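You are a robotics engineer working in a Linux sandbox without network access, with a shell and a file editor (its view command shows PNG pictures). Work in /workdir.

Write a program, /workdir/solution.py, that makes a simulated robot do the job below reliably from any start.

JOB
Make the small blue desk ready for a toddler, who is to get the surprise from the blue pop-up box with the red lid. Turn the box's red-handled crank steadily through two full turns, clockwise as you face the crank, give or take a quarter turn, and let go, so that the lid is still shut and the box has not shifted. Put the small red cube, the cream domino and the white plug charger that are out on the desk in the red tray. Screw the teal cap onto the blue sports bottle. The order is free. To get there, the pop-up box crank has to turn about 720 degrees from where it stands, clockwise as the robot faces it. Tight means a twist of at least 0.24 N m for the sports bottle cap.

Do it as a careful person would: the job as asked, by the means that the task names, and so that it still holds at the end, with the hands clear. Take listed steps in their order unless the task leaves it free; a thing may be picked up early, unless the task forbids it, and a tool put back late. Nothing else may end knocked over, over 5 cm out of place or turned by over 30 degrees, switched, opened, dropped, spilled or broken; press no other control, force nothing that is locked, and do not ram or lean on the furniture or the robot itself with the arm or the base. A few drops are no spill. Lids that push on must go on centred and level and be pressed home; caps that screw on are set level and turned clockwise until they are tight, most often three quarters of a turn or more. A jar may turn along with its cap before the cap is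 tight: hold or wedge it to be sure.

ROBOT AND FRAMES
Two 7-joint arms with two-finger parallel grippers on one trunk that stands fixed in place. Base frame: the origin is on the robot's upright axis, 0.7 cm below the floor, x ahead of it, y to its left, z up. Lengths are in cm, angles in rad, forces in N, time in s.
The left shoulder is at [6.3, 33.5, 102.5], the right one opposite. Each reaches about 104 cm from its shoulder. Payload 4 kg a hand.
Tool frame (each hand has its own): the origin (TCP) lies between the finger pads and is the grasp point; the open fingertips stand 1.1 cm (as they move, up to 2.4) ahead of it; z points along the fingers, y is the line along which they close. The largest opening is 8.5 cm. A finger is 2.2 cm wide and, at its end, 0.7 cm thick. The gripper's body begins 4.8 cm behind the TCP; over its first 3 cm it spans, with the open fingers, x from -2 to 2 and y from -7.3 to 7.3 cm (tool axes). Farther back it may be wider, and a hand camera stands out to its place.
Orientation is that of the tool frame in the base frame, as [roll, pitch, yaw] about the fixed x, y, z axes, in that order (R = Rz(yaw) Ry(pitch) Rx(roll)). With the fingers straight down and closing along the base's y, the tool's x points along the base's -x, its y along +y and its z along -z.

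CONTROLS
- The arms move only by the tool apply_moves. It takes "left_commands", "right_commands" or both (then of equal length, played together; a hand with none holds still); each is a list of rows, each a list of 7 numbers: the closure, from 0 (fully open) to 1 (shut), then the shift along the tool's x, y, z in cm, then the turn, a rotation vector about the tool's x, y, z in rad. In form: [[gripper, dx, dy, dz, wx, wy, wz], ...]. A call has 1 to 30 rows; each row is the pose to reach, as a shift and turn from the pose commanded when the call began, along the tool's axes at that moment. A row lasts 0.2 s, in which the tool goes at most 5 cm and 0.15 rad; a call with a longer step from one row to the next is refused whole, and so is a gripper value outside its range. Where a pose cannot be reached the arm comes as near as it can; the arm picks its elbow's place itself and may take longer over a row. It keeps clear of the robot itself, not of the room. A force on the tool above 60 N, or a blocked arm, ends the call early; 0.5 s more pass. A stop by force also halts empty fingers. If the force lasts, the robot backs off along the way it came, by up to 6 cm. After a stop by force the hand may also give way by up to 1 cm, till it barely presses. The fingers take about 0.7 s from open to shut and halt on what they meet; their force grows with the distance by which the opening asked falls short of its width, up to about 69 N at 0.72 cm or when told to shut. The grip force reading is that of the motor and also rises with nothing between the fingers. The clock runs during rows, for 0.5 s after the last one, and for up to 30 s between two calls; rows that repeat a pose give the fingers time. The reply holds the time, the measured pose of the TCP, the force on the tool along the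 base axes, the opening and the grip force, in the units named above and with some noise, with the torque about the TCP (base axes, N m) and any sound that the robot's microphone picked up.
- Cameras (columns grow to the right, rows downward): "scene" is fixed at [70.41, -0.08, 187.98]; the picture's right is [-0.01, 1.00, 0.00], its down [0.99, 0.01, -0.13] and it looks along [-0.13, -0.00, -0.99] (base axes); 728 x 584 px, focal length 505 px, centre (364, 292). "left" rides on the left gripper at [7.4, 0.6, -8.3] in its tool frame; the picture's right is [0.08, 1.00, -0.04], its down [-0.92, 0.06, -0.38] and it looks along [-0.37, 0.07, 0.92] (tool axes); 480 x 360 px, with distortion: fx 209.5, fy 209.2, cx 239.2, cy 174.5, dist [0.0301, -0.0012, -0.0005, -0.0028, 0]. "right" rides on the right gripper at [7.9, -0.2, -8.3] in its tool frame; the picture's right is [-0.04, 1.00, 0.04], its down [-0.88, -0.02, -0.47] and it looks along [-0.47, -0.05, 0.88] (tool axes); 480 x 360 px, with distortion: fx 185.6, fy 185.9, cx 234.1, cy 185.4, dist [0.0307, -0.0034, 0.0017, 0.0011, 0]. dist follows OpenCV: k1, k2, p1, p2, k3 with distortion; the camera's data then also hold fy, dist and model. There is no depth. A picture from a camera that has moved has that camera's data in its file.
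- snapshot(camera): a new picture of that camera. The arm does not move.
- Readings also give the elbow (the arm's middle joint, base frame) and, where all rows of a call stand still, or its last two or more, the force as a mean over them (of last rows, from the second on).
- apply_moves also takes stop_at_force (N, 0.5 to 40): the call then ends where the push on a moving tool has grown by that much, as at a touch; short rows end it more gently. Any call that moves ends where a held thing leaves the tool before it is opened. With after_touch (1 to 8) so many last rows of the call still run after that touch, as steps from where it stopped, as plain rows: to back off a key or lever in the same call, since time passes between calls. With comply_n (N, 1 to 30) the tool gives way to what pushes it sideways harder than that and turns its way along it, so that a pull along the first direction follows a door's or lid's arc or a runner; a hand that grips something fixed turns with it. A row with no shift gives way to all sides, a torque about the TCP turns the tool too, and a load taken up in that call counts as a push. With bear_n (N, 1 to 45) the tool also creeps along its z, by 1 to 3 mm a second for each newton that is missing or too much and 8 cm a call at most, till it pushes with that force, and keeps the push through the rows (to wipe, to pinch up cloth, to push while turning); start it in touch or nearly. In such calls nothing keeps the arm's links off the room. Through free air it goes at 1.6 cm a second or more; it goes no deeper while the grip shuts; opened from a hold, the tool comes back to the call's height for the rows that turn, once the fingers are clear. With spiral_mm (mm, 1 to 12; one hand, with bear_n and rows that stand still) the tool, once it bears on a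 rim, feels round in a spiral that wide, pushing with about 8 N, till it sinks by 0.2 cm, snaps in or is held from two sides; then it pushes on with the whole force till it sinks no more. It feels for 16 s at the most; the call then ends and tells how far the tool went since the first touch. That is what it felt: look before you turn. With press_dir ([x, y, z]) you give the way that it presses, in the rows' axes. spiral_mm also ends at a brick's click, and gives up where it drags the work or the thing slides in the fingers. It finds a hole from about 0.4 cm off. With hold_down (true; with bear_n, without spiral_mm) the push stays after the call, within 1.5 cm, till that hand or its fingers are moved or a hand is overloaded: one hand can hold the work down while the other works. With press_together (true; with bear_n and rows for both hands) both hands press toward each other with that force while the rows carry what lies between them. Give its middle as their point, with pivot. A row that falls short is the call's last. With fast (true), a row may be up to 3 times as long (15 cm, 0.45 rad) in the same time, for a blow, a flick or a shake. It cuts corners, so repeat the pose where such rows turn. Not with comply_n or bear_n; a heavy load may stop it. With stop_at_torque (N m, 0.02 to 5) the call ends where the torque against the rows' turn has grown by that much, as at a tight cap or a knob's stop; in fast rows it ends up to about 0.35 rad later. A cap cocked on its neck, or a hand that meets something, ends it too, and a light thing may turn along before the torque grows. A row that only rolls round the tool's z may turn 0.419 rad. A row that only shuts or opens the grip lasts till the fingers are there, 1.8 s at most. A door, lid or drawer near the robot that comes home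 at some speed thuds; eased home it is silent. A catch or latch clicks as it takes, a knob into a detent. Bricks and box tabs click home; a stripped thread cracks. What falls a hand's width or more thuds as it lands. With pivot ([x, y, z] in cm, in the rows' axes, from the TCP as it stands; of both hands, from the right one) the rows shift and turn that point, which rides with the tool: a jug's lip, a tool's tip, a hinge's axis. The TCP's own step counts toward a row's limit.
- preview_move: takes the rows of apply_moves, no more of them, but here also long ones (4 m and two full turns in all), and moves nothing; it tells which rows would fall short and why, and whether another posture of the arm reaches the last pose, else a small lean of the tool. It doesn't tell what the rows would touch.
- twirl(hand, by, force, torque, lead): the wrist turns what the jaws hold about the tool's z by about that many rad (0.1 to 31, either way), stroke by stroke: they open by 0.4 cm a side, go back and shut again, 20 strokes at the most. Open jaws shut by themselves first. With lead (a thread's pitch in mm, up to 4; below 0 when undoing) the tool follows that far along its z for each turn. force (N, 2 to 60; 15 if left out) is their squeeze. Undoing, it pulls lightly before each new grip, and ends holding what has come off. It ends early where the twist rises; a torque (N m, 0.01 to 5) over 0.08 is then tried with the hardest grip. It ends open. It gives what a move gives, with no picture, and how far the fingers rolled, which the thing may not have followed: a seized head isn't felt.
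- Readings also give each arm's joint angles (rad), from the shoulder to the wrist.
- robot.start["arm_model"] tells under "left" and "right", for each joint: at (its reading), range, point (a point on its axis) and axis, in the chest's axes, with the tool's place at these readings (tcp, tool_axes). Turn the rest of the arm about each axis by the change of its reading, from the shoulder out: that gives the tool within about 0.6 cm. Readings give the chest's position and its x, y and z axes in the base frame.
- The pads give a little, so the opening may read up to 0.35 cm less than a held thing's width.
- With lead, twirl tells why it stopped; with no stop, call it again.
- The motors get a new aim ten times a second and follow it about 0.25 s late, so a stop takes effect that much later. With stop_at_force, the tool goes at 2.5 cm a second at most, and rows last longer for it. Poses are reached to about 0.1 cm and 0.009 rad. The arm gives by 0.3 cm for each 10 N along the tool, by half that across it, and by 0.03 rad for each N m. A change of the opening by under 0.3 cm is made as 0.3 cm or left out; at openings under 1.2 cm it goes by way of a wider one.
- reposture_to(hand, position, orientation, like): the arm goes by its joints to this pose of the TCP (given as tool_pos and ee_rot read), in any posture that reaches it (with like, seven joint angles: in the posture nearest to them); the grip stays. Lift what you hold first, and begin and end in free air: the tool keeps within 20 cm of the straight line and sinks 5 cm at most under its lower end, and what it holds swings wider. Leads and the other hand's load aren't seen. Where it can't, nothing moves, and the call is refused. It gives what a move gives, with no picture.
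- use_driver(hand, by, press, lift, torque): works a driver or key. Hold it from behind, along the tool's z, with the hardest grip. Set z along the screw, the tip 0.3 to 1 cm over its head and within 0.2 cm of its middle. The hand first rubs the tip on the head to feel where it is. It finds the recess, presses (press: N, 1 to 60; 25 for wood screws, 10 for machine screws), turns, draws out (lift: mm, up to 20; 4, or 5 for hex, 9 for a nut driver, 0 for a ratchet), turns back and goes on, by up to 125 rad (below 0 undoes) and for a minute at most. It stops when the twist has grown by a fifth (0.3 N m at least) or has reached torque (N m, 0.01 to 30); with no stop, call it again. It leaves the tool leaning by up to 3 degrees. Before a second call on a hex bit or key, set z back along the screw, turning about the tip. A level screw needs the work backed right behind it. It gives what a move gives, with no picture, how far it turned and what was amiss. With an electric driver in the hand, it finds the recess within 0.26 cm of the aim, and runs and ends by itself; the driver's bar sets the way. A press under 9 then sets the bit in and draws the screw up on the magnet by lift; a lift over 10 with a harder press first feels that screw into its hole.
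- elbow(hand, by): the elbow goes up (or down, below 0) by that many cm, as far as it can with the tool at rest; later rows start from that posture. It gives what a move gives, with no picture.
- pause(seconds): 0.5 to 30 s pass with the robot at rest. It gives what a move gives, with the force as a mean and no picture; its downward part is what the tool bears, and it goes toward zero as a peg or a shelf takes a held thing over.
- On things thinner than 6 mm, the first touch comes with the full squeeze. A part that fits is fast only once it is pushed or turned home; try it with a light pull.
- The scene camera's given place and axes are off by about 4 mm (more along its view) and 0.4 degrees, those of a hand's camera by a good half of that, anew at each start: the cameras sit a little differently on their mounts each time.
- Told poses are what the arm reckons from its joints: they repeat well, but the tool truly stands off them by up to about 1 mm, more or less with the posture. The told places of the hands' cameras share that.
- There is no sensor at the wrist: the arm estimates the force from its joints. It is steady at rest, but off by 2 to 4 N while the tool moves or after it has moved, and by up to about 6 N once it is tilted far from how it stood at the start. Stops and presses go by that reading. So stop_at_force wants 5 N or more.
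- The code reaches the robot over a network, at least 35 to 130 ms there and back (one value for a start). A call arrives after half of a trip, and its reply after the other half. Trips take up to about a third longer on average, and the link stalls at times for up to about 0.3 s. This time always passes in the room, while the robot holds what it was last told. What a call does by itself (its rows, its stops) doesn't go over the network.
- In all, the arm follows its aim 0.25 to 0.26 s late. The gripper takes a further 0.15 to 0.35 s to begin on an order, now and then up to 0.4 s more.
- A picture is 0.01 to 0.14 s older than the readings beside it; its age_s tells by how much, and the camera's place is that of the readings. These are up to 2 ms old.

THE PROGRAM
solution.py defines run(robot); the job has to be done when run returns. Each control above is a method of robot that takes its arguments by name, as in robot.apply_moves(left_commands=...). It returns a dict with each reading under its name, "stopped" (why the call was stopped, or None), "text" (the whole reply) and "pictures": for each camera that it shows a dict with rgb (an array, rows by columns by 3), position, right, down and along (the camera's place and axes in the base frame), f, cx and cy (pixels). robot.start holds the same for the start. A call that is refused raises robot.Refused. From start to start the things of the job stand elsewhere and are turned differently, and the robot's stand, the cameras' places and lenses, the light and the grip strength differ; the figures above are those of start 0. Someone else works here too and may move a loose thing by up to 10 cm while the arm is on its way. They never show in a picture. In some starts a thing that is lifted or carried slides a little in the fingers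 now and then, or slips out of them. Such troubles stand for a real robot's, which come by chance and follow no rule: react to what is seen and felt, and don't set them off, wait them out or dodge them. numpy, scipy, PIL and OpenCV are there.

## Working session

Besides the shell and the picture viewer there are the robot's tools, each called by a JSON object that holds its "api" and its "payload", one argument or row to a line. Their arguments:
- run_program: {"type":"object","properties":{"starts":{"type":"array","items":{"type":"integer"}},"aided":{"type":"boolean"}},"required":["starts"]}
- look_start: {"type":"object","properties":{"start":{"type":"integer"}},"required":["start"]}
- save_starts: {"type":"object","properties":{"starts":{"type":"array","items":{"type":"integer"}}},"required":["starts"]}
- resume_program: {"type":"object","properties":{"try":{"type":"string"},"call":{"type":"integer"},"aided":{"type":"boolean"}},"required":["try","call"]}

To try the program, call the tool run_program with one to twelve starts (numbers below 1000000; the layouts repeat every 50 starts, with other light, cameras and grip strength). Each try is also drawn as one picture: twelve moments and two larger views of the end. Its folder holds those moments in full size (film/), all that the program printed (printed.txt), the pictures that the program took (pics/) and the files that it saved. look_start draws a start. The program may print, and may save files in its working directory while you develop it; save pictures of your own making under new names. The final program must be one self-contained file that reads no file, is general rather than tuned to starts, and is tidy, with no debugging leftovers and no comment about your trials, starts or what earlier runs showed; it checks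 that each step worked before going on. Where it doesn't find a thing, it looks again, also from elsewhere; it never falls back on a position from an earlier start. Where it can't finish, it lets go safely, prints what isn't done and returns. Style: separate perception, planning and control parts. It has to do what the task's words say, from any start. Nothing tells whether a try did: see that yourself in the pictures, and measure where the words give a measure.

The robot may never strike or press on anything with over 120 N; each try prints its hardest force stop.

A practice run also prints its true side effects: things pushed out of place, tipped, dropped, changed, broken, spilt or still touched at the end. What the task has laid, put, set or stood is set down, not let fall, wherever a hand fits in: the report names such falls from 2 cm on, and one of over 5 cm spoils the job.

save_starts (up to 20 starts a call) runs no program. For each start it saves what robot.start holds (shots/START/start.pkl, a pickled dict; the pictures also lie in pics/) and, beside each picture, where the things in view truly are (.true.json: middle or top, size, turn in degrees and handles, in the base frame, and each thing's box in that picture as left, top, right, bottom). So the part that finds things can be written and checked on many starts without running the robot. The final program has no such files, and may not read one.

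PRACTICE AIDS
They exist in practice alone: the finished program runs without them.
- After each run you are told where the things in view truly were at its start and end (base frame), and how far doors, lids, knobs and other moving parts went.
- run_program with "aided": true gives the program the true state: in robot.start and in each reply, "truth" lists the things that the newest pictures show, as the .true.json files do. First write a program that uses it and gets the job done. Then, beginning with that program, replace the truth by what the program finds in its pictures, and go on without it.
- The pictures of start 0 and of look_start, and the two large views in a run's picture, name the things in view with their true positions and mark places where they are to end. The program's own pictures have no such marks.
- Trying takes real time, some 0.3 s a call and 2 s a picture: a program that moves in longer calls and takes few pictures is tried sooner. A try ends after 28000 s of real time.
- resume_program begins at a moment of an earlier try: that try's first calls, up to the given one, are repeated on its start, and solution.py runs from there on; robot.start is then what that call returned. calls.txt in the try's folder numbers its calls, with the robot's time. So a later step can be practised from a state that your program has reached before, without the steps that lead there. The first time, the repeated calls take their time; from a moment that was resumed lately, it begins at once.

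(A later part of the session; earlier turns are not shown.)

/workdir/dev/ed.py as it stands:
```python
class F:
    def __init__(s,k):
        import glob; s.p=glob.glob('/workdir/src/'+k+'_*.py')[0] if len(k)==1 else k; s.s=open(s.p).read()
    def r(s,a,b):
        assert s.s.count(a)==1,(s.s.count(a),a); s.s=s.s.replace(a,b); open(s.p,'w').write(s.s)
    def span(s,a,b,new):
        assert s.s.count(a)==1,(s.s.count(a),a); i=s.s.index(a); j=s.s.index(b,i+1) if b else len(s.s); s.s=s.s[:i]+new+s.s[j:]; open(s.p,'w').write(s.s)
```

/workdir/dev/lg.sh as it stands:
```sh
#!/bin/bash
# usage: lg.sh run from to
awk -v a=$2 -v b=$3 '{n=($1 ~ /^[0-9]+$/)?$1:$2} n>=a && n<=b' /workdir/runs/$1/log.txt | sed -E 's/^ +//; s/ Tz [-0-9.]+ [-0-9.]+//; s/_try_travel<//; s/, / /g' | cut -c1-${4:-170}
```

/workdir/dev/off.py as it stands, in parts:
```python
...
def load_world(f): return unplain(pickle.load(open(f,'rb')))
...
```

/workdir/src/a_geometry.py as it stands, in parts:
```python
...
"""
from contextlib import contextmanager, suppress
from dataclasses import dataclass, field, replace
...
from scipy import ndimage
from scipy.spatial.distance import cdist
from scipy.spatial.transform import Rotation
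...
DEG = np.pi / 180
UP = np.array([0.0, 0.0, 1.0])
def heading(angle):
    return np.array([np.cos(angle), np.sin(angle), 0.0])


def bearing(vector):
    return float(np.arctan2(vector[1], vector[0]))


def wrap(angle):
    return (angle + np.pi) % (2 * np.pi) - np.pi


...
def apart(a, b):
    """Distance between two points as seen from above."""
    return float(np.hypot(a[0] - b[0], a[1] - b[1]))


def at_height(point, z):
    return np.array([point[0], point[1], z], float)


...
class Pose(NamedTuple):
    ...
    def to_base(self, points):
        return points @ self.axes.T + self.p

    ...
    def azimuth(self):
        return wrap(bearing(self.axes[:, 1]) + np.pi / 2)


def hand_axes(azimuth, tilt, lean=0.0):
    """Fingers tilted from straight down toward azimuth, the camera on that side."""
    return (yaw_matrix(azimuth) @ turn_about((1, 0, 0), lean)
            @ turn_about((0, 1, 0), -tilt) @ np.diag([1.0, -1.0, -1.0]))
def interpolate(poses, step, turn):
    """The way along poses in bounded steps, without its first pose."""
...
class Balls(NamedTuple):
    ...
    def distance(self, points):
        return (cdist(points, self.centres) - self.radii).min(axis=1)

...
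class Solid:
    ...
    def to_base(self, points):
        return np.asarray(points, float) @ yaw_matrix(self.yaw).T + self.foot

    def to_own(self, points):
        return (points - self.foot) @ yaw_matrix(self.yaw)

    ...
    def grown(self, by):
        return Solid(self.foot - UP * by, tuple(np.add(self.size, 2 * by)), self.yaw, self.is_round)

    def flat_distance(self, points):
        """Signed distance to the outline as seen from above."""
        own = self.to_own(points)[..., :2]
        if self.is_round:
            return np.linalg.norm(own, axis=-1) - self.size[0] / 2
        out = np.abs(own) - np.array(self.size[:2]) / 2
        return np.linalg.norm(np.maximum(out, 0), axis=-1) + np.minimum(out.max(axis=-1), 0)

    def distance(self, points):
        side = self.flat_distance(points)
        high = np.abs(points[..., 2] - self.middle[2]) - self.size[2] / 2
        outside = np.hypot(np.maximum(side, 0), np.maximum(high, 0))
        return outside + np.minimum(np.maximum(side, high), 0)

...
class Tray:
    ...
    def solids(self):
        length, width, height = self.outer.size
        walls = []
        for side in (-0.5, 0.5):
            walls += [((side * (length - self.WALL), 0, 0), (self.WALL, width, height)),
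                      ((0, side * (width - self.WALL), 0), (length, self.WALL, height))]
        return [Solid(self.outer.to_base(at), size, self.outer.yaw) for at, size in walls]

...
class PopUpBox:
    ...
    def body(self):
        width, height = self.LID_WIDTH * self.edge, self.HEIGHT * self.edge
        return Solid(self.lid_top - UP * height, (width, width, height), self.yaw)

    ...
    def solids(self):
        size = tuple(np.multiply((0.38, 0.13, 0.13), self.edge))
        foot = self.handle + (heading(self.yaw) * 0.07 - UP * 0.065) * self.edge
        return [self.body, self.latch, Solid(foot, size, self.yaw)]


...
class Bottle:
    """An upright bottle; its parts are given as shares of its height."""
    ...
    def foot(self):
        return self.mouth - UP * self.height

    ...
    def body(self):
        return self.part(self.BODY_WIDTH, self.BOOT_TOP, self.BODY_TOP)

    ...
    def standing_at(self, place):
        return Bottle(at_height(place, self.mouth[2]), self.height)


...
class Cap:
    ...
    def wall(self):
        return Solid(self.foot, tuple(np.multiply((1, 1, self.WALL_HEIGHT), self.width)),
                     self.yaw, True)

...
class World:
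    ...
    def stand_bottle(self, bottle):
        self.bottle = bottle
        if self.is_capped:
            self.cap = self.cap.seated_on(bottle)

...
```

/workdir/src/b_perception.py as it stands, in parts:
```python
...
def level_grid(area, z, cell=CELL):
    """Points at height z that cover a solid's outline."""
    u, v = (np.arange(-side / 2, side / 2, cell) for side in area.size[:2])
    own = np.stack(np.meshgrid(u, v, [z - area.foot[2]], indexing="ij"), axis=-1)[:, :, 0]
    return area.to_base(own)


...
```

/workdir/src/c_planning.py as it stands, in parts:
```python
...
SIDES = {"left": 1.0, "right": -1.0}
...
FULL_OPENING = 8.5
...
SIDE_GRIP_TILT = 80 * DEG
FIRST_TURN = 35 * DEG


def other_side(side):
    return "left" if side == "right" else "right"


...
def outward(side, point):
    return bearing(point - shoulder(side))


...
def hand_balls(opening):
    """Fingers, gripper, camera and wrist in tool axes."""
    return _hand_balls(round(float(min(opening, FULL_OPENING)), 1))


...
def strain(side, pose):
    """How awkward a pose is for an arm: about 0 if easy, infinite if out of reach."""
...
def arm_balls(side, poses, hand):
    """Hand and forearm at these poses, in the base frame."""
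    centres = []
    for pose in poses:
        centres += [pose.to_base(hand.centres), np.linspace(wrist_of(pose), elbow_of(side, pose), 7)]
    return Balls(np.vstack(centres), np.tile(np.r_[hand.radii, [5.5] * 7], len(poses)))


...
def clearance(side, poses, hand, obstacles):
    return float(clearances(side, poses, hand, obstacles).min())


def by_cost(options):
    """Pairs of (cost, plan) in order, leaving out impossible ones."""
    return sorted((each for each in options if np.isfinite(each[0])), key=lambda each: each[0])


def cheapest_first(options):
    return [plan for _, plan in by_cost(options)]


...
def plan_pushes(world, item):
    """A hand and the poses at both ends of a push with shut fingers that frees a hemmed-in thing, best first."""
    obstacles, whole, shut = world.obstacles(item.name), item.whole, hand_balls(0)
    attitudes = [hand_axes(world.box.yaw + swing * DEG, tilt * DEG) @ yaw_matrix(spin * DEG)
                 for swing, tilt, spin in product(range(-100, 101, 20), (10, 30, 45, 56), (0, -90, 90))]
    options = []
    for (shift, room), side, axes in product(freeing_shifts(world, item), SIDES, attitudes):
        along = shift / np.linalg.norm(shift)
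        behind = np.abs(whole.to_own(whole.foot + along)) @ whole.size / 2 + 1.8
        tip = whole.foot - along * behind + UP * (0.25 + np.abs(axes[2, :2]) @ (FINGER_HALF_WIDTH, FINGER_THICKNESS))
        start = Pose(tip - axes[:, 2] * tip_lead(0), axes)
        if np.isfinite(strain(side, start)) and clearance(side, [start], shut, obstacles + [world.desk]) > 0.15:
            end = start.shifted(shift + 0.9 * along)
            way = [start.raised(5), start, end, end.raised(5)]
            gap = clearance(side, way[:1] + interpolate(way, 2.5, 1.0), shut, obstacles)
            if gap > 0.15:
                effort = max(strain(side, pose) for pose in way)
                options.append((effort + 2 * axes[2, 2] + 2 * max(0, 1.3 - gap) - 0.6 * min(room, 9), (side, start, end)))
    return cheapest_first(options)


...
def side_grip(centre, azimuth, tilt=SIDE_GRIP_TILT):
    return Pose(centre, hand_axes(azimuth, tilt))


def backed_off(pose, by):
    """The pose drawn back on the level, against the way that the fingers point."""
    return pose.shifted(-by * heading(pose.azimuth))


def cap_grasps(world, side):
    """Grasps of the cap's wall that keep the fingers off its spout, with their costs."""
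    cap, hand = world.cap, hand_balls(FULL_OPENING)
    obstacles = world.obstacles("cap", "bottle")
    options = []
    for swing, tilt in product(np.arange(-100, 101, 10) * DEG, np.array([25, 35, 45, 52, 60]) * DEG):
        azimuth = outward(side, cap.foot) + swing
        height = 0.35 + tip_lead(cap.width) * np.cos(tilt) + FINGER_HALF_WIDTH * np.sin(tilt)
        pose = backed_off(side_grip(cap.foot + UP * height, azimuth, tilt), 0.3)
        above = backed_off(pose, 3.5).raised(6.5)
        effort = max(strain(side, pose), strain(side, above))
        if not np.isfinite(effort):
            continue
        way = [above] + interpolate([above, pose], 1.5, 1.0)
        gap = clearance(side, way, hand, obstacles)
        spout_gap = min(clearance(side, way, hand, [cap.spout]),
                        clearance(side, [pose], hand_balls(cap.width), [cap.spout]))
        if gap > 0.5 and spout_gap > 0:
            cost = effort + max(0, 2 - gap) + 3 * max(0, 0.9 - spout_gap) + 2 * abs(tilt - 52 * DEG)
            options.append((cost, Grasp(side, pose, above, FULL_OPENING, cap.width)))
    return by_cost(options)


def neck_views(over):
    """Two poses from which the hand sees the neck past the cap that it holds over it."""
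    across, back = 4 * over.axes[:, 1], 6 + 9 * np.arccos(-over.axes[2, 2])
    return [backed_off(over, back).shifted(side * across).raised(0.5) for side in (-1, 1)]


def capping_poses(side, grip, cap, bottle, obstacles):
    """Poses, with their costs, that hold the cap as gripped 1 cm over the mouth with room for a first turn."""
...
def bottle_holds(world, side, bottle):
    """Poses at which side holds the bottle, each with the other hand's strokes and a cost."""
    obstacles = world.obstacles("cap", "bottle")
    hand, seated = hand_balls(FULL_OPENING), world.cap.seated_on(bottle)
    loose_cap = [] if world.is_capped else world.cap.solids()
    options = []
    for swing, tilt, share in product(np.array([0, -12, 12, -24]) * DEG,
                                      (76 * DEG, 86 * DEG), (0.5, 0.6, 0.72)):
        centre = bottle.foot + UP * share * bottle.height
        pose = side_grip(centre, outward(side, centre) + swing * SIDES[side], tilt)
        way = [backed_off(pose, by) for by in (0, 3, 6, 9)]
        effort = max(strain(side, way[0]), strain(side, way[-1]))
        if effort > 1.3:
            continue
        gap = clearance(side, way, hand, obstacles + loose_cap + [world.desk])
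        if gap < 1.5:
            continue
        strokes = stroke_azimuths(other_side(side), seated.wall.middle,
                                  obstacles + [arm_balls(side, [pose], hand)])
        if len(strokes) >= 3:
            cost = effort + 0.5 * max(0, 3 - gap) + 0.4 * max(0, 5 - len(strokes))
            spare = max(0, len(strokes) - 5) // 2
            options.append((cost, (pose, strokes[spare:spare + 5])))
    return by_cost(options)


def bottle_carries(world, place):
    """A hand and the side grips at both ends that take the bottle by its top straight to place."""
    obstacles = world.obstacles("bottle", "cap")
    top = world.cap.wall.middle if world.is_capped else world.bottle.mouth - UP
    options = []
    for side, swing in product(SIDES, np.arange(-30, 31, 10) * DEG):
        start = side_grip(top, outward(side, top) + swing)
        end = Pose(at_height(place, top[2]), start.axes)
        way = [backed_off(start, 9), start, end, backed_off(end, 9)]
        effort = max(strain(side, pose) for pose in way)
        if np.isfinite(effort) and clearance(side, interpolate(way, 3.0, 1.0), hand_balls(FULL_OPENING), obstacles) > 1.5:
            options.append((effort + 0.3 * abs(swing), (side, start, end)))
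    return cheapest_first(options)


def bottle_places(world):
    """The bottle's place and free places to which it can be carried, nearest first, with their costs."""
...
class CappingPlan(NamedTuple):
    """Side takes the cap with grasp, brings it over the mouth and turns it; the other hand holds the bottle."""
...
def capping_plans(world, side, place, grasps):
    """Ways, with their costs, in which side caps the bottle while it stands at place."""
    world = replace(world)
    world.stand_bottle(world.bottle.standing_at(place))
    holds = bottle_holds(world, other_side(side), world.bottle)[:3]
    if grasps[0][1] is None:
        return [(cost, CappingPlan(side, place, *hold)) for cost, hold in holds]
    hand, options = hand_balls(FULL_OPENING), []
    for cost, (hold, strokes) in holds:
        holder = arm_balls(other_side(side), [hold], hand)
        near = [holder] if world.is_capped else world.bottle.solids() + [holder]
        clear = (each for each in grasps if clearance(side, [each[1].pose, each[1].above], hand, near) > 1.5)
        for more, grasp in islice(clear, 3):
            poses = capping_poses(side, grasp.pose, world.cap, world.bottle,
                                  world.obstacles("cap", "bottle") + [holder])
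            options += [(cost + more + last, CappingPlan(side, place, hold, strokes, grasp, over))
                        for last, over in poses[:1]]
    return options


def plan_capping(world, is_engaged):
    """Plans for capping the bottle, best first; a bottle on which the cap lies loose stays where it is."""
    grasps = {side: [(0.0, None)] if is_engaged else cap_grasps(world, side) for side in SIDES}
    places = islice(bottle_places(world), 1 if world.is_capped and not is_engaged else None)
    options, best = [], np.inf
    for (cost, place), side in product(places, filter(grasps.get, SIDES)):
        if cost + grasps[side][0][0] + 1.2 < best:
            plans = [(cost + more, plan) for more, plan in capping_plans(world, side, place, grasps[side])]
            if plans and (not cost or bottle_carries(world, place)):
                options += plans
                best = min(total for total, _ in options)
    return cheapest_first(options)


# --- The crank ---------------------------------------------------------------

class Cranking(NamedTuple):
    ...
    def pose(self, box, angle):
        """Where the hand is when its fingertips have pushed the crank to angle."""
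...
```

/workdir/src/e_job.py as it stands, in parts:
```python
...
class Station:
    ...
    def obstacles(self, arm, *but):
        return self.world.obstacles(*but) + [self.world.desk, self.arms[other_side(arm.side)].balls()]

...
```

View /workdir/v/a.png

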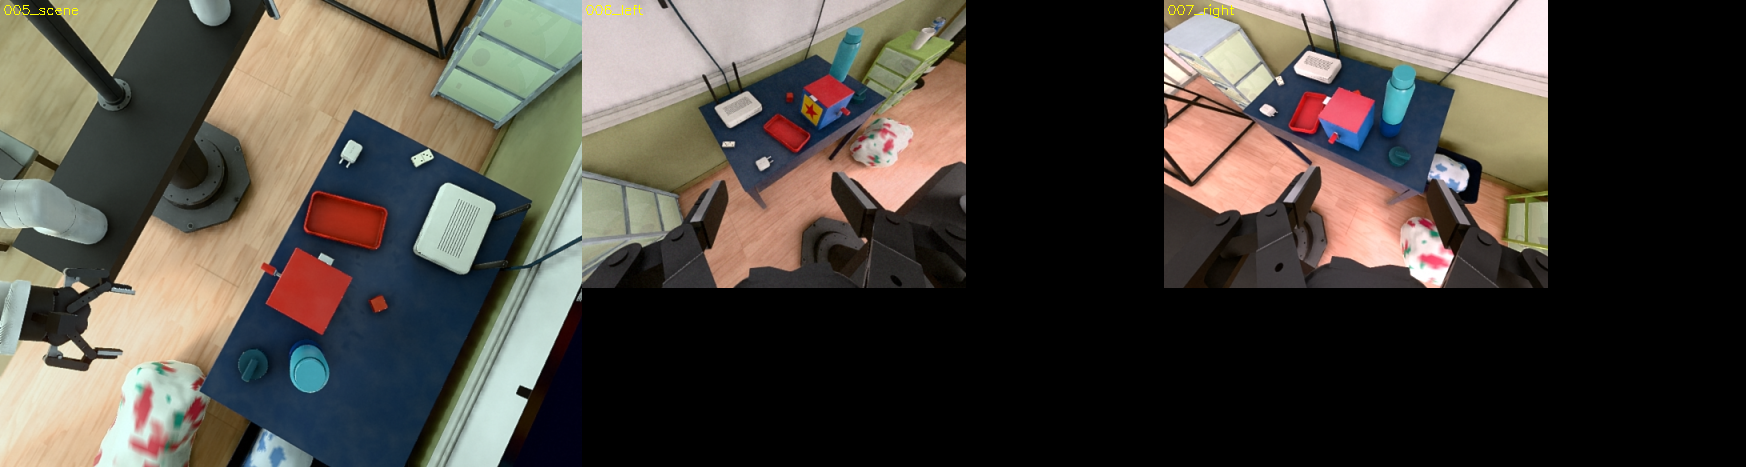

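```bash
cd /workdir && cat dev/syn.py; cat dev/mc.py; cat > /tmp/t.py <<'EOF'
exec(open('/workdir/dev/off.py').read())
w=load_world('runs/021_start11/world151.pkl')
g={s:cap_grasps(w,s) for s in SIDES}
tl=lambda p:'%d/%d'%(p.azimuth/DEG,round(np.arccos(-p.axes[2,2])/DEG))
hand=hand_balls(8.5)
for c,(hold,st) in bottle_holds(w,'left',w.bottle):
    print('hold',c,tl(hold),hold.p,np.array(st)/DEG)
    H=arm_balls('left',[hold],hand)
    for m,gr in g['right']:
        print(round(m,1),tl(gr.pose),'holder %.1f bottle %.1f'%(clearance('right',[gr.pose,gr.above],hand,[H]),clearance('right',[gr.pose,gr.above],hand,w.bottle.solids())),len(capping_poses('right',gr.pose,w.cap,w.bottle,w.obstacles('cap','bottle')+[H])),len(capping_poses('right',gr.pose,w.cap,w.bottle,w.obstacles('cap','bottle'))))
EOF
python3 /tmp/t.py
```

```text
exec(open('/workdir/dev/off.py').read())
def truth_of(n):
    T={}
    for f in glob.glob(f'/workdir/shots/{n}/pics/*.true.json'):
        d=json.load(open(f)); d=d if isinstance(d,list) else d.get('things',d.get('truth'))
        for t in d:
            if 'top' not in t: T[t['name']]=t
    return T
def sol(t): return Solid(at_height(t['centre'],t['foot_top_z'][0]),tuple(t['size']),t['yaw']*DEG)
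if __name__=='__main__':
  for n in range(20):
    T=truth_of(50+n); T.update(truth_of(n))
    L=T.get('pop-up box lid'); 
    if not L: print(n,list(T)); continue
    lev=T['domino tray']['foot_top_z'][0]; e=(L['centre'][2]-lev)/1.03; yaw=bearing(L['axis']); b=Solid(at_height(L['centre'],lev),(e,e,e),yaw); tr=sol(T['domino tray'])
    o=[]
    for k in ('cube block','domino','plug charger','sports bottle','sports bottle cap','domino tray'):
        if k in T: s=sol(T[k]); o.append('%s %s g%.1f/%.1f'%(k[-3:],b.to_own(s.foot)[:2].round().astype(int),b.flat_distance(s.skin()).min(),tr.flat_distance(s.skin()).min()))
    print(n,b.foot.round().astype(int),*o)
  print(list(T), T.get('small desk'))
exec(open('/workdir/dev/off.py').read())
from multiprocessing import Pool
F=sorted(glob.glob('worlds/*.pkl'))
def make(k):
    rng=np.random.default_rng(k); w=load_world(F[k%len(F)]); n=ITEM_NAMES[rng.choice(3,p=(.2,.25,.55))]
    w.items={n:w.items[n]}; it=w.items[n]; obs=[w.box.body,w.tray.outer]+w.clutter+w.bottle.solids()+w.cap.solids()
    while True:
        foot=w.box.body.to_base((rng.uniform(-4,16),rng.uniform(-13,17),0)); foot[2]=w.level
        s=Solid(foot,it.whole.size,rng.uniform(0,6.28))
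        if min(o.flat_distance(s.skin()).min() for o in obs)>1.15 and w.desk.flat_distance(s.skin()).max()<-2 and w.box.body.flat_distance(s.skin()).min()<7: break
    w.items[n]=it.lying_as(s); return w,w.items[n]
def one(k):
    w,it=make(k); t=time.time(); G=item_grasps(w,it); g=useful_grasps(w,it,G,tray_spots(w,it,True)); how='tray'
    if not g: how='desk' if useful_grasps(w,it,G,desk_spots(w,it)) else 'NONE'
    if how=='NONE' and 'plan_pushes' in globals(): how='push' if plan_pushes(w,it) else 'NONE'
    return k,how,it.name,w.box.body.to_own(it.body.foot)[:2].round(1),round(w.box.body.flat_distance(it.whole.skin()).min(),1),round(w.tray.outer.flat_distance(it.whole.skin()).min(),1),round(wrap(it.body.yaw-w.box.yaw)/DEG),round(time.time()-t,1)
if __name__=='__main__':
    R=Pool(2).map(one,range(int(sys.argv[1])))
    import collections; print(collections.Counter((r[1],r[2]) for r in R),max(r[-1] for r in R))
    for r in [r for r in R if r[1]=='NONE'][:25]: print(*r)
hold 1.7705265925510614 -72/76 [ 69.24 -36.62  94.42] [67.17 57.17 47.17]
1.4 -40/25 holder 2.2 bottle 2.4 0 11
1.5 -40/35 holder 3.4 bottle 2.9 0 11
1.5 -50/25 holder 0.8 bottle 1.6 0 11
1.9 89/25 holder 4.5 bottle 4.1 0 11
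2.1 -50/35 holder 1.8 bottle 2.0 0 11
2.1 -60/25 holder -0.4 bottle 1.2 0 11
2.1 79/25 holder 4.5 bottle 4.7 0 11
2.2 -30/35 holder 4.4 bottle 3.8 0 11
2.3 -90/25 holder -2.9 bottle -0.5 0 11
2.4 -70/25 holder -0.5 bottle 0.8 0 11
2.5 -80/25 holder -1.7 bottle 0.2 0 11
2.6 69/60 holder 10.6 bottle 5.4 1 11
2.6 -30/45 holder 5.5 bottle 3.8 1 11
2.6 -100/25 holder -4.3 bottle -1.9 0 11
2.7 -30/25 holder 3.6 bottle 3.4 0 11
2.8 -110/25 holder -5.4 bottle -2.9 0 11
2.9 -30/52 holder 6.6 bottle 3.8 1 11
3.0 79/60 holder 10.2 bottle 4.7 1 11
3.0 59/45 holder 7.8 bottle 6.1 1 11
3.1 79/35 holder 5.6 bottle 4.7 0 11
3.1 89/35 holder 5.6 bottle 4.1 0 11
3.1 89/60 holder 9.8 bottle 4.1 1 11
3.1 69/45 holder 7.5 bottle 5.3 1 11
3.2 69/25 holder 4.4 bottle 4.5 0 11
3.3 69/35 holder 5.7 bottle 5.4 0 11
3.5 -30/60 holder 7.5 bottle 3.8 1 11
3.6 49/35 holder 5.9 bottle 6.3 0 11
3.8 59/35 holder 5.8 bottle 6.1 0 11
```

```bash
cd /workdir && python3 dev/syn.py | sed -E 's/ock \[[^g]*g[0-9./-]* //; s/ino \[[^g]*g[0-9./-]* //; s/ger \[[^g]*g[0-9./-]* //' | cut -c1-200; cat > /tmp/t.py <<'EOF'
exec(open('/workdir/dev/off.py').read())
for f in sorted(glob.glob('worlds/*.pkl')):
    w=load_world(f); print(f[7:9],w.desk.foot[:2].round(),np.round(w.desk.size),'box',w.desk.to_own(w.box.body.foot)[:2].round(),'bot',w.desk.to_own(w.bottle.foot)[:2].round(),'cap',w.desk.to_own(w.cap.foot)[:2].round(),round(w.cap.yaw/DEG))
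EOF
python3 /tmp/t.py
```

```text
0 [60 -1 77] tle [ 22 -18] g13.1/37.0 cap [ -3 -22] g11.1/38.7 ray [ 0 30] g13.6/-5.3
1 [61 19 67] tle [ 23 -15] g15.1/26.4 cap [ -3 -19] g9.7/23.9 ray [ 5 16] g2.1/-4.7
2 [ 58 -22  76] tle [  9 -29] g18.8/45.7 cap [ -3 -21] g11.1/37.6 ray [-5 30] g13.0/-5.2
3 [55 -2 68] tle [ 31 -21] g24.0/43.7 cap [ -3 -20] g10.0/34.7 ray [-4 26] g12.2/-4.6
4 [ 54 -22  77] tle [ 13 -16] g6.7/27.3 ray [ 4 25] g7.3/-5.4
5 [56 12 69] tle [ 13 -23] g13.3/37.4 cap [ -3 -20] g10.1/31.7 ray [ 1 22] g9.1/-4.5
6 [64 13 67] tle [ 18 -25] g17.8/38.5 cap [ -3 -19] g9.6/31.3 ray [ 1 24] g9.3/-4.5
7 [ 64 -13  68] tle [15 -9] g5.5/17.8 cap [ -3 -19] g9.7/23.3 ray [ 2 17] g1.5/-4.5
8 [ 59 -19  77] tle [ 29 -26] g24.5/21.2 ray [20 11] g4.1/-5.3
9 [60 -8 75] tle [ 25 -21] g17.3/41.4 cap [ -3 -21] g10.9/41.0 ray [ 3 29] g16.5/-5.2
10 [59  1 68] tle [ 30 -24] g26.0/41.8 cap [ -3 -19] g9.8/26.4 ray [-3 19] g4.5/-4.4
11 [ 62 -22  75] tle [  7 -14] g1.8/23.1 cap [ -3 -22] g10.9/29.8 ray [ 0 19] g5.4/-5.2
12 [58  5 67] tle [ 22 -20] g16.4/34.5 cap [ -3 -19] g9.8/33.3 ray [ 3 22] g10.8/-4.7
13 [ 62 -30  78] tle [27 -9] g15.4/30.4 ray [ 8 33] g16.9/-5.3
14 [ 57 -27  68] tle [ 23 -22] g17.9/32.5 cap [ -3 -19] g9.7/23.8 ray [-4 16] g2.1/-4.5
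15 [ 62 -24  75] tle [17 -9] g5.3/20.7 cap [ -3 -22] g11.1/31.3 ray [ 2 24] g6.5/-5.3
16 [59 -9 67] tle [21 -3] g11.2/17.5 cap [ -3 -19] g9.9/29.3 ray [ 3 22] g6.8/-4.4
17 [65 -8 68] tle [27 -9] g16.2/27.6 cap [ -3 -19] g9.8/33.4 ray [ 3 23] g11.2/-4.7
18 [ 53 -33  76] tle [19 -5] g7.8/23.6 ray [-7 23] g5.5/-5.3
19 [63 16 66] tle [ 22 -20] g16.5/33.4 ray [ 1 22] g9.8/-4.3
['pop-up box crank', 'cube block', 'domino tray', 'domino', 'plug charger', 'sports bottle', 'pop-up box lid', 'pop-up box'] None
00 [74.  6.] [51. 80. 76.] box [-14.  -7.] bot [  9. -25.] cap [-17. -28.] 270
01 [72. 25.] [44. 70. 67.] box [-12.  -6.] bot [ 11. -21.] cap [-15. -25.] 279
02 [ 72. -18.] [50. 80. 76.] box [-13.  -6.] bot [ -4. -35.] cap [-17. -27.] 269
03 [68.  4.] [46. 72. 69.] box [-12.  -6.] bot [ 18. -27.] cap [-15. -25.] 262
04 [ 70. -17.] [51. 81. 77.] box [-14.  -7.] bot [ -1. -23.] cap [-18. -29.] 265
05 [68. 20.] [46. 73. 70.] box [-12.  -6.] bot [  0. -29.] cap [-16. -25.] 278
06 [75. 20.] [45. 72. 68.] box [-12.  -6.] bot [  6. -31.] cap [-15. -24.] 275
07 [76. -8.] [45. 71. 68.] box [-12.  -6.] bot [  3. -15.] cap [-15. -25.] 269
08 [ 72. -12.] [51. 81. 77.] box [-13.  -7.] bot [ 16. -33.] cap [-17. -28.] 271
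10 [71.  7.] [45. 71. 68.] box [-12.  -6.] bot [ 18. -30.] cap [-15. -25.] 274
13 [ 76. -24.] [52. 82. 77.] box [-14.  -7.] bot [ 14. -16.] cap [-17. -28.] 271
14 [ 70. -22.] [45. 71. 68.] box [-12.  -6.] bot [ 11. -28.] cap [-15. -25.] 265
15 [ 75. -17.] [50. 79. 75.] box [-13.  -7.] bot [  4. -16.] cap [-17. -28.] 275
16 [71. -3.] [45. 71. 67.] box [-12.  -6.] bot [ 9. -9.] cap [-15. -24.] 275
18 [ 67. -28.] [50. 79. 75.] box [-13.  -7.] bot [  6. -13.] cap [-17. -29.] 264
```

```bash
cd /workdir && cat > /tmp/e.py <<'EOF'
exec(open('/workdir/dev/ed.py').read())
c=F('c')
c.span('    hand, options = hand_balls(FULL_OPENING), []\n    for cost, (hold, strokes) in holds:','def plan_capping','''    hand, options = hand_balls(FULL_OPENING), []
    for cost, (hold, strokes) in holds:
        holder = arm_balls(other_side(side), [hold], hand)
        near = [holder] if world.is_capped else world.bottle.solids() + [holder]
        for tilt in CAP_GRIP_TILTS:
            clear = ((more, grasp) for more, grasp in grasps if np.isclose(grasp.pose.tilt, tilt)
                     and clearance(side, [grasp.pose, grasp.above], hand, near) > 1.5)
            for more, grasp in islice(clear, 1):
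                poses = capping_poses(side, grasp.pose, world.cap, world.bottle,
                                      world.obstacles("cap", "bottle") + [holder])
                options += [(cost + more + last, CappingPlan(side, place, hold, strokes, grasp, over))
                            for last, over in poses[:1]]
    return options


''')
c.r('np.array([25, 35, 45, 52, 60]) * DEG):\n        azimuth = outward(side, cap.foot)','CAP_GRIP_TILTS):\n        azimuth = outward(side, cap.foot)')
c.r('FIRST_TURN = 35 * DEG\n','CAP_GRIP_TILTS = np.array([25, 35, 45, 52, 60]) * DEG\nFIRST_TURN = 35 * DEG\n')
a=F('a')
a.r('''        return wrap(bearing(self.axes[:, 1]) + np.pi / 2)
''','''        return wrap(bearing(self.axes[:, 1]) + np.pi / 2)

    @property
    def tilt(self):
        return float(np.arccos(np.clip(-self.axes[2, 2], -1, 1)))
''')
c=F('c'); c.r('6 + 9 * np.arccos(-over.axes[2, 2])','6 + 9 * over.tilt')
EOF
python3 /tmp/e.py
cat > dev/mc2.py <<'EOF'
exec(open('/workdir/dev/off.py').read())
from multiprocessing import Pool
F=sorted(glob.glob('worlds/*.pkl'))
def make(k):
    rng=np.random.default_rng(k); w=load_world(F[k%len(F)]); w.items={}
    d=at_height((rng.uniform(52,66),rng.uniform(-35,21)),0)-at_height(w.box.lid_top,0)
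    w.box.lid_top=w.box.lid_top+d; w.cap.foot=w.cap.foot+d
    for s in [w.desk,w.tray.outer]+w.clutter: s.foot=s.foot+d
    r=w.bottle.height*.155; D,W,_=w.desk.size; anywhere=rng.random()<.15
    while True:
        p=w.desk.to_base((rng.uniform(-.35 if anywhere else -.2,.42)*D,rng.uniform(-.46,.1 if anywhere else -.08)*W,w.level))
        if min(o.flat_distance(p) for o in [w.box.body,w.tray.outer]+w.clutter+w.cap.solids())>r+1.3 and w.desk.flat_distance(p)<-r-.5: break
    w.bottle=w.bottle.standing_at(p)
    if rng.random()<.25:
        while True:
            p=w.cap.foot+heading(rng.uniform(0,6.3))*rng.uniform(3,10)
            if min(o.flat_distance(p) for o in [w.box.body]+w.bottle.solids())>w.cap.width*.5+1.3 and w.desk.flat_distance(p)<-4: break
        w.cap.foot=p; w.cap.yaw+=rng.uniform(-.5,.5)
    return w
tl=lambda p:'%d/%d'%(p.azimuth/DEG,round(p.tilt/DEG))
def one(k):
    w=make(k); t=time.time(); P=plan_capping(w,False); t=time.time()-t
    how='NONE' if not P else P[0].side+('+carry' if apart(P[0].place,w.bottle.foot)>1 else '')
    return k,how,'box',w.box.body.foot.round(),'bot',w.box.body.to_own(w.bottle.foot)[:2].round(),w.bottle.foot[:2].round(),'cap',w.box.body.to_own(w.cap.foot)[:2].round(),[len(cap_grasps(w,s)) for s in SIDES] if not P else '',round(t,1)
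if __name__=='__main__':
    R=Pool(2).map(one,eval(sys.argv[1]),1)
    import collections; print(collections.Counter(r[1] for r in R),max(r[-1] for r in R))
    for r in [r for r in R if r[1]=='NONE'][:40]: print(*r)
EOF
export OMP_NUM_THREADS=1; time python3 dev/mc2.py 'range(200)'
```

```text
Counter({'right+carry': 96, 'left': 54, 'left+carry': 25, 'right': 17, 'NONE': 8}) 7.7
2 NONE box [ 56. -18.  76.] bot [  6. -12.] [ 61. -31.] cap [ -3. -21.] [9, 36] 1.0
13 NONE box [64. 13. 67.] bot [ 10. -25.] [ 76. -11.] cap [ -3. -19.] [11, 44] 4.6
52 NONE box [61. -3. 68.] bot [  3. -12.] [ 63. -15.] cap [ -3. -19.] [6, 44] 1.2
79 NONE box [ 65. -31.  77.] bot [  5. -27.] [ 67. -59.] cap [  2. -17.] [0, 9] 0.2
83 NONE box [ 56. -33.  77.] bot [ 13. -20.] [ 69. -52.] cap [  1. -25.] [0, 36] 0.4
106 NONE box [ 66. -33.  67.] bot [ 20. -24.] [ 88. -56.] cap [ -3. -19.] [0, 27] 0.5
144 NONE box [ 63. -32.  68.] bot [  6. -19.] [ 69. -50.] cap [ -0. -12.] [0, 29] 0.2
174 NONE box [65. 12. 68.] bot [ 15. -24.] [ 80. -12.] cap [ -3. -18.] [8, 41] 5.4
real	3m32.504s
user	6m58.256s
sys	0m0.123s
```

```bash
cd /workdir && cat > /tmp/t.py <<'EOF'
__name__='x'
exec(open('/workdir/dev/mc2.py').read())
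for k in (13,2,52,79,83,106,144):
  w=make(k); print('==',k,w.cap.foot,w.bottle.foot,w.box.lid_top)
  g={s:cap_grasps(w,s) for s in SIDES}
  o=[]
  for c,p in bottle_places(w):
    w2=replace(w); w2.stand_bottle(w.bottle.standing_at(p))
    o.append('%d,%d c%d '%(*p[:2],len(bottle_carries(w,p)))+'/'.join('%d' % len(bottle_holds(w2,s,w2.bottle)) for s in SIDES))
  print(' | '.join(o))
EOF
python3 /tmp/t.py
```

```text
== 13 [61.91 -5.86 67.29] [ 75.7  -11.17  67.31] [64.11 12.9  79.91]
75,-11 c14 2/6 | 78,-8 c14 0/6 | 77,-7 c14 0/6 | 75,-7 c14 0/6 | 74,-7 c14 0/6 | 72,-8 c14 0/8 | 71,-9 c14 2/8 | 81,-5 c14 0/5 | 78,-3 c14 0/6 | 75,-3 c14 0/6 | 72,-3 c14 0/8 | 84,-2 c14 0/5 | 80,0 c14 0/6 | 75,0 c14 0/6 | 71,0 c14 0/7 | 87,0 c14 0/2 | 81,3 c14 0/3 | 89,2 c14 0/2 | 83,7 c14 0/3 | 92,5 c12 0/1 | 84,10 c14 0/1 | 86,14 c13 0/0 | 87,18 c12 0/0 | 89,22 c10 0/0
== 2 [ 50.46 -38.6   75.91] [ 60.83 -30.95  75.92] [ 55.66 -18.28  89.89]
60,-30 c9 0/0 | 59,-34 c8 0/0 | 60,-34 c8 0/0 | 62,-34 c9 0/0 | 63,-33 c9 0/1 | 60,-38 c8 0/0 | 63,-38 c8 0/3 | 66,-36 c9 0/1 | 60,-42 c8 0/0 | 65,-42 c8 0/1 | 69,-39 c9 0/1 | 66,-45 c5 0/0 | 72,-42 c5 0/0 | 74,-45 c2 0/0 | 77,-47 c2 0/0
== 52 [ 56.07 -21.11  67.73] [ 63.09 -14.8   67.75] [60.62 -2.84 80.42]
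63,-14 c11 0/2 | 65,-17 c11 0/4 | 66,-22 c10 0/4 | 68,-20 c11 0/6 | 67,-25 c10 0/4 | 71,-23 c11 0/6 | 74,-26 c11 0/3
== 79 [ 65.18 -47.73  76.84] [ 67.43 -58.8   76.86] [ 64.87 -30.99  91.37]
67,-58 c7 0/0
== 83 [ 57.68 -57.5   76.64] [ 69.49 -51.94  76.69] [ 56.43 -32.5   90.86]
69,-51 c7 0/0 | 72,-49 c7 0/0 | 71,-48 c7 0/0 | 69,-47 c6 0/0 | 67,-48 c5 0/0 | 66,-49 c4 0/0 | 65,-50 c4 0/0 | 67,-55 c7 0/0 | 69,-55 c7 0/0 | 71,-55 c7 0/0 | 72,-54 c7 0/0 | 75,-46 c7 0/0 | 72,-44 c7 0/0 | 69,-43 c5 0/0 | 63,-46 c3 0/0 | 72,-59 c7 0/0 | 75,-57 c7 0/0 | 77,-43 c7 0/0 | 74,-40 c7 0/0 | 80,-40 c7 0/0 | 75,-37 c7 0/0 | 83,-37 c7 0/0
== 106 [ 63.95 -51.52  66.72] [ 87.68 -55.58  66.75] [ 65.75 -32.74  79.33]
87,-55 c7 0/0 | 90,-52 c7 0/0 | 89,-51 c7 0/0 | 87,-51 c7 0/0 | 86,-51 c7 0/0 | 84,-52 c7 0/0 | 83,-54 c7 0/0 | 93,-49 c7 0/0 | 90,-48 c7 0/0 | 87,-47 c7 0/0 | 84,-48 c7 0/0 | 82,-49 c7 0/0 | 80,-52 c7 0/0 | 92,-44 c7 0/0 | 87,-43 c7 0/0 | 83,-44 c7 0/0 | 79,-47 c7 0/0 | 76,-50 c7 0/0 | 93,-40 c7 0/0 | 87,-39 c7 0/0 | 81,-40 c7 0/0 | 76,-44 c7 0/0 | 87,-35 c7 0/0 | 80,-37 c7 0/0 | 87,-31 c7 0/0 | 78,-33 c7 1/0 | 87,-27 c7 0/0 | 87,-23 c7 0/0 | 87,-19 c7 0/0
== 144 [ 63.02 -44.14  67.48] [ 69.32 -50.14  67.51] [ 63.1  -31.66  80.11]
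69,-50 c7 0/0 | 72,-47 c7 0/0 | 66,-52 c5 0/0 | 67,-53 c7 0/0 | 69,-54 c7 0/0 | 70,-53 c7 0/0 | 72,-52 c7 0/0 | 74,-44 c7 0/0 | 77,-41 c7 0/0 | 80,-38 c7 0/0 | 83,-35 c7 0/0 | 86,-33 c7 0/0 | 89,-30 c7 0/0 | 91,-27 c7 0/0
```

```bash
cd /workdir && cat > /tmp/e.py <<'EOF'
exec(open('/workdir/dev/ed.py').read())
a=F('a')
a.r('from contextlib import contextmanager, suppress','from contextlib import ExitStack, contextmanager, suppress')
a.r('from scipy.spatial.distance import cdist','from scipy.sparse.csgraph import dijkstra\nfrom scipy.spatial.distance import cdist')
c=F('c')
c.r('''    loose_cap = [] if world.is_capped else world.cap.solids()
''','')
c.r('obstacles + loose_cap + [world.desk]','obstacles + [world.desk]')
c.span('def bottle_carries','# --- The crank','''def bottle_tracks(world, goal=None):
    """Clear tracks over the desk from the bottle's place to goal, or to all free places, with their lengths."""
    radius = Bottle.BOOT_WIDTH * world.bottle.height / 2
    obstacles = world.obstacles("bottle", "cap") if world.is_capped else world.obstacles("bottle")

    def gaps(points):
        return np.min([each.distance(points + UP * 0.5) for each in obstacles], axis=0) - radius

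    grid = level_grid(world.desk.grown(-radius - 1.5), world.level, 3.5).reshape(-1, 3)
    ends = [world.bottle.foot] if goal is None else [world.bottle.foot, at_height(goal, world.level)]
    places = np.vstack(ends + [grid[gaps(grid) > 2]])
    lengths = cdist(places, places)
    first, second = np.nonzero(np.triu(lengths < 25))
    along = gaps(np.linspace(places[first], places[second], 14))
    is_clear = along.min(axis=0) > np.minimum(1.5, np.minimum(along[0], along[-1]) - 0.1)
    legs = np.zeros_like(lengths)
    legs[first, second] = is_clear * (lengths[first, second] + 2)
    totals, before = dijkstra(legs, directed=False, indices=0, return_predecessors=True)
    options = []
    for index in range(len(places)) if goal is None else [1]:
        track = [index]
        while before[track[0]] >= 0:
            track.insert(0, before[track[0]])
        options.append((totals[index], places[track]))
    return by_cost(options)


def bottle_carries(world, track):
    """Hands with the side grips that take the bottle by its top along a track, best first."""
    obstacles, hand = world.obstacles("bottle", "cap"), hand_balls(FULL_OPENING)
    top = world.cap.wall.middle if world.is_capped else world.bottle.mouth - UP
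    options = []
    for side, swing in product(SIDES, np.arange(-30, 31, 10) * DEG):
        poses = [side_grip(at_height(place, top[2]), outward(side, top) + swing) for place in track]
        way = [backed_off(poses[0], 9), *poses, backed_off(poses[-1], 9)]
        effort = max(strain(side, pose) for pose in way)
        if np.isfinite(effort) and clearance(side, interpolate(way, 3.0, 1.0), hand, obstacles) > 1.5:
            options.append((effort + 0.3 * abs(swing), (side, poses)))
    return cheapest_first(options)


class CappingPlan(NamedTuple):
    """Side takes the cap with grasp, brings it over the mouth and turns it; the other hand holds the bottle.

    The bottle is held first, unless the hand that holds it would be in the way of fetching the cap.
    """
    side: str
    place: np.ndarray
    hold: Pose
    strokes: list
    grasp: Optional[Grasp] = None
    over: Optional[Pose] = None
    is_cap_first: bool = False


def capping_plans(world, side, place, grasps):
    """Ways, with their costs, in which side caps the bottle at place; grasps is None for a cap that is set."""
    world = replace(world)
    world.stand_bottle(world.bottle.standing_at(place))
    holds = bottle_holds(world, other_side(side), world.bottle)[:4]
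    if grasps is None or not holds:
        return [(cost, CappingPlan(side, place, *hold)) for cost, hold in holds]
    hand, obstacles, options = hand_balls(FULL_OPENING), world.obstacles("cap", "bottle"), []

    def is_clear(grasp, others):
        return clearance(side, [grasp.pose, grasp.above], hand, others) > 1.5

    grasps = [each for each in grasps if world.is_capped or is_clear(each[1], world.bottle.solids())]
    for (cost, (hold, strokes)), tilt in product(holds, CAP_GRIP_TILTS):
        way_in = [backed_off(hold, by) for by in (0, 3, 6, 9)]
        holder = arm_balls(other_side(side), way_in[::3], hand)
        passes_cap = world.is_capped or clearance(other_side(side), way_in, hand, world.cap.solids()) > 1.5
        alike = [each for each in grasps if np.isclose(each[1].pose.tilt, tilt)]
        beside = list(islice((each for each in alike if passes_cap and is_clear(each[1], [holder])), 1))
        for more, grasp in beside if beside or world.is_capped else alike[:1]:
            for last, over in capping_poses(side, grasp.pose, world.cap, world.bottle, obstacles + [holder])[:1]:
                plan = CappingPlan(side, place, hold, strokes, grasp, over, is_cap_first=not beside)
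                options.append((cost + more + last + 4 * plan.is_cap_first, plan))
    return options


def plan_capping(world, is_engaged):
    """Plans for capping the bottle, best first; a bottle on which the cap lies loose stays where it is."""
    grasps = {side: None if is_engaged else cap_grasps(world, side) for side in SIDES}
    least = {side: 0 if is_engaged else min((cost for cost, _ in grasps[side]), default=np.inf) for side in SIDES}
    tracks = bottle_tracks(world)[:1 if world.is_capped and not is_engaged else None]
    options, best = [], np.inf
    for (length, track), side in product(tracks, SIDES):
        cost = 2 + length / 12 if length else 0
        if cost + least[side] + 1.2 < best and len(options) < 40:
            plans = [(cost + more, plan) for more, plan in capping_plans(world, side, track[-1], grasps[side])]
            if plans and (not length or bottle_carries(world, track)):
                options += plans
                best = min(total for total, _ in options)
    return cheapest_first(options)


''')
m=F('dev/mc2.py'); m.r("else '')\n    return k","else '')+'+capfirst'*P[0].is_cap_first\n    return k")
EOF
python3 /tmp/e.py; export OMP_NUM_THREADS=1; time python3 dev/mc2.py 'range(200)'
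```

```text
Counter({'right+carry': 97, 'left': 50, 'left+carry': 21, 'right': 19, 'left+capfirst': 5, 'right+capfirst': 3, 'right+carry+capfirst': 3, 'left+carry+capfirst': 2}) 8.4
real	4m0.867s
user	7m57.452s
sys	0m0.138s
```

```bash
cd /workdir && dev/lg.sh 021_start13 60 100 | cut -c1-230; grep -n "press_down" -A3 runs/021_start9/log.txt | cut -c1-200 | head -20; grep -n "__exit__" runs/021_start9/log.txt | cut -c1-200
```

```text
60 snap left view<look_round
61 snap right view<look_round
# 61 look_round 4.3s lev -0.1|lid 0.2 -0.2 0.3|hdl 0.4 0.1 0.1 -0.3|bot 0.4 -0.1 -0.3|cap 0.1 0.0 0|tray -0.2 0.1 0.4 -0.1|cub 0.3 -0.0 0.2 -5|dom 0.3 0.3 -0.0 0|cha 0.2 
62 R open_to<_approach<_transfer t 103.7 [37.98 -42.49 117.03] F [-2.2 -1.6 -0.9] w 5.43 0.0  
63 R reposture<travel<_approach<_transfer t 107.0 [55.01 -22.11 119.5] F [-1.7 -1.3 -0.2] w 5.43 0.1 J -0.1 0.4 -0.1 1.1 -0.5 1.6 1.4 E 141 
65 R move<travel<_approach t 111.7 [74.02 -45.7 87.98] F [-1.1 -1.0 -0.5] w 5.43 0.0 J -0.4 1.2 0.0 0.5 -0.6 1.6 1.8 E 117 
66 snap right view<_approach<_transfer
67 R move<_pick<_transfer t 112.7 [74.23 -43.97 85.03] F [-2.4 -0.5 0.7] w 5.43 0.0  
68 snap right view<_follow<_pick
# 68 _follow 0.0s cub -0.1 -0.1 0.2 0
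69 R move<settle<_pick t 114.4 [74.06 -43.99 85.15] F [-0.7 -0.1 -1.0] w 5.43 0.1  
70 R feel<_pick t 117.1 [74.42 -41.59 80.77] F [-1.3 -0.3 0.4] w 5.43 0.0  
71 R grip<_pick<_transfer t 118.5 [74.42 -41.64 80.78] F [-1.4 -0.2 0.5] w 3.2 60.1  
# 71 _pick 0.0s cube right az 83 tilt 29 w 3.2 of 5.4
72 R move<_transfer t 119.6 [74.43 -41.65 83.7] F [0.1 -0.7 -1.5] w 3.2 60.1  
!! 72 _set_down there is no clear way for the right hand
73 R feel<put_back<carrying t 124.8 [74.42 -41.61 80.82] F [-1.1 -0.8 0.3] w 3.2 59.7  
74 R open_to<put_back<carrying<__exit__ t 126.0 [74.42 -41.61 80.84] F [-1.2 -0.8 0.4] w 4.68 0.0  
!! 74 attempt there is no clear way for the right hand
75 R move<rest t 127.5 [74.03 -44.55 86.06] F [-1.4 -0.3 -0.3] w 4.68 0.0  
77 R move<rest t 131.4 [55.05 -22.01 119.52] F [-0.4 -1.6 -0.1] w 4.68 0.0 J -0.1 0.4 -0.0 1.0 -0.5 1.7 1.5 E 141 
78 R reposture<rest<run t 134.8 [38.01 -42.55 117.07] F [-1.3 -1.6 -0.2] w 4.68 0.1 J -1.1 -0.3 0.0 2.1 -0.9 1.3 1.6 E 142 
79 R open_to<rest t 136.2 [38.0 -42.51 117.05] F [-1.6 -1.8 -0.2] w 8.53 0.1  
80 snap scene view<look_round
81 snap left view<look_round
82 snap right view<look_round
# 82 look_round 4.4s lev -0.1|lid 0.2 -0.2 0.3|hdl 0.4 0.1 0.1 -0.4|bot 0.5 -0.1 -0.3|cap 0.1 -0.0 0|tray -0.2 -0.1 0.4 -0.1|cub 0.4 -0.0 0.2 -6|dom 0.3 0.2 -0.0 -1|cha 0
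83 R open_to<_approach<_transfer t 143.4 [38.0 -42.51 117.05] F [-1.5 -1.7 -0.3] w 5.43 0.1  
84 R reposture<travel<_approach<_transfer t 146.8 [54.99 -22.09 119.49] F [-0.7 -0.7 -0.9] w 5.43 0.1 J -0.1 0.4 -0.0 1.1 -0.5 1.6 1.4 E 142 
86 R move<travel<_approach t 150.5 [73.89 -45.33 87.71] F [-0.3 -1.4 0.1] w 5.43 0.0 J -0.4 1.2 0.0 0.5 -0.6 1.6 1.8 E 118 
87 snap right view<_approach<_transfer
89 R move<travel<_approach t 153.1 [74.24 -43.36 88.78] F [-0.6 -0.8 0.2] w 5.43 0.1 J -0.2 1.1 0.1 0.5 -0.4 1.6 1.8 E 119 
90 snap right view<_approach<_transfer
91 R move<_pick<_transfer t 154.1 [74.34 -42.25 85.63] F [-1.6 -1.2 0.4] w 5.43 0.0  
92 snap right view<_follow<_pick
# 92 _follow 0.0s cub -0.1 -0.0 0.2 0
93 R move<settle<_pick t 154.9 [74.26 -42.45 85.79] F [-1.2 -1.5 -0.4] w 5.43 0.0  
94 R move<settle<_pick t 155.7 [74.41 -42.31 85.66] F [0.0 -1.2 -0.3] w 5.43 0.1  
95 R move<settle<_pick t 156.4 [74.26 -42.44 85.78] F [0.0 -0.5 -0.5] w 5.43 0.0  
96 R feel<_pick t 159.0 [74.49 -41.03 80.94] F [-0.8 -0.7 -0.1] w 5.43 0.0  
97 R grip<_pick<_transfer t 160.5 [74.49 -41.04 80.98] F [-0.8 -0.7 -0.1] w 3.2 59.5  
# 97 _pick 0.0s cube right az 83 tilt 15 w 3.2 of 5.4
98 R move<_transfer t 161.7 [74.46 -41.0 83.93] F [-1.2 0.1 -0.6] w 3.2 59.9  
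100 R move<travel<_set_down t 169.0 [69.22 3.69 84.73] F [-0.5 -1.7 0.8] w 3.2 59.7 J 0.7 1.0 0.4 0.9 -0.4 1.0 0.2 E 124 
124:    111 L press_down<_holding_bottle<__enter__ t 208.3 [86.28, -15.4, 88.56] F [0.3, 1.9, 11.4] Tz 0.35 0.04 w 7.07 83.0  
125-    112 R reposture<travel<_pick_cap<_set_cap t 212.0 [61.92, -15.1, 125.37] F [3.1, 0.4, -0.7] Tz 0.29 0.03 w 8.51 0.1 J -0.1 0.4 -0.0 1.0 -0.7 1.4 1.2 E 141 
126-    114 R move<_try_travel<travel<_pick_cap t 215.3 [56.15, -32.39, 84.13] F [5.0, -0.2, 0.4] Tz 0.6 -0.06 w 8.51 0.1 J -0.5 0.8 -0.1 1.8 -1.0 0.9 2.4 E 132 
127-    115 snap right view<_pick_cap<_set_cap
--
175:    161 L press_down<_holding_bottle<__enter__ t 316.8 [89.31, -12.53, 88.8] F [0.0, 1.8, 12.1] Tz 0.18 0.05 w 7.04 83.5  
176-    162 R reposture<travel<_pick_cap<_set_cap t 320.5 [62.03, -15.03, 117.39] F [2.7, -1.8, 0.5] Tz 0.31 0.07 w 8.51 0.0 J -0.1 0.5 -0.0 1.0 -0.8 1.5 1.5 E 138 
177-    164 R move<_try_travel<travel<_pick_cap t 323.5 [77.58, -21.79, 84.18] F [4.2, 1.0, 1.8] Tz 0.39 0.11 w 8.51 0.1 J -0.2 1.2 0.0 0.7 -0.8 1.4 1.8 E 116 
178-    165 snap right view<_pick_cap<_set_cap
--
323:    303 R press_down t 575.4 [59.53, -8.09, 91.9] F [-1.1, -1.5, 17.6] Tz 0.0 -0.12 w 0.0 75.4  
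324-    304 snap left view
325-# 304 _measure_box 0.1s turned 0 hdl 0.1 -0.0 -0.0 -0.1 crank -0.0 lid [59.7, -7.9, 89.3] now -0.0
326-    305 L move<settle<_push t 577.8 [42.94, -5.49, 86.73] F [-1.3, 1.9, 0.1] Tz -0.01 -0.1 w 0.0 68.4  
138:    124 L open_to<_holding_bottle<__exit__ t 229.1 [86.19, -15.23, 87.16] F [0.0, 1.6, 0.9] Tz 0.1 0.08 w 8.51 0.0  
139:    125 L move<_holding_bottle<__exit__ t 232.5 [81.08, -7.81, 85.76] F [-0.4, 1.6, 2.1] Tz 0.12 0.12 w 8.51 0.0  
285:    265 L open_to<_holding_bottle<__exit__ t 478.3 [89.16, -12.32, 86.99] F [-2.0, 1.1, 0.7] Tz 0.47 0.37 w 8.48 0.1  
286:    266 L move<_holding_bottle<__exit__ t 481.6 [83.72, -5.18, 85.28] F [-0.4, -0.2, -0.2] Tz 0.45 0.17 w 8.48 0.0  
```

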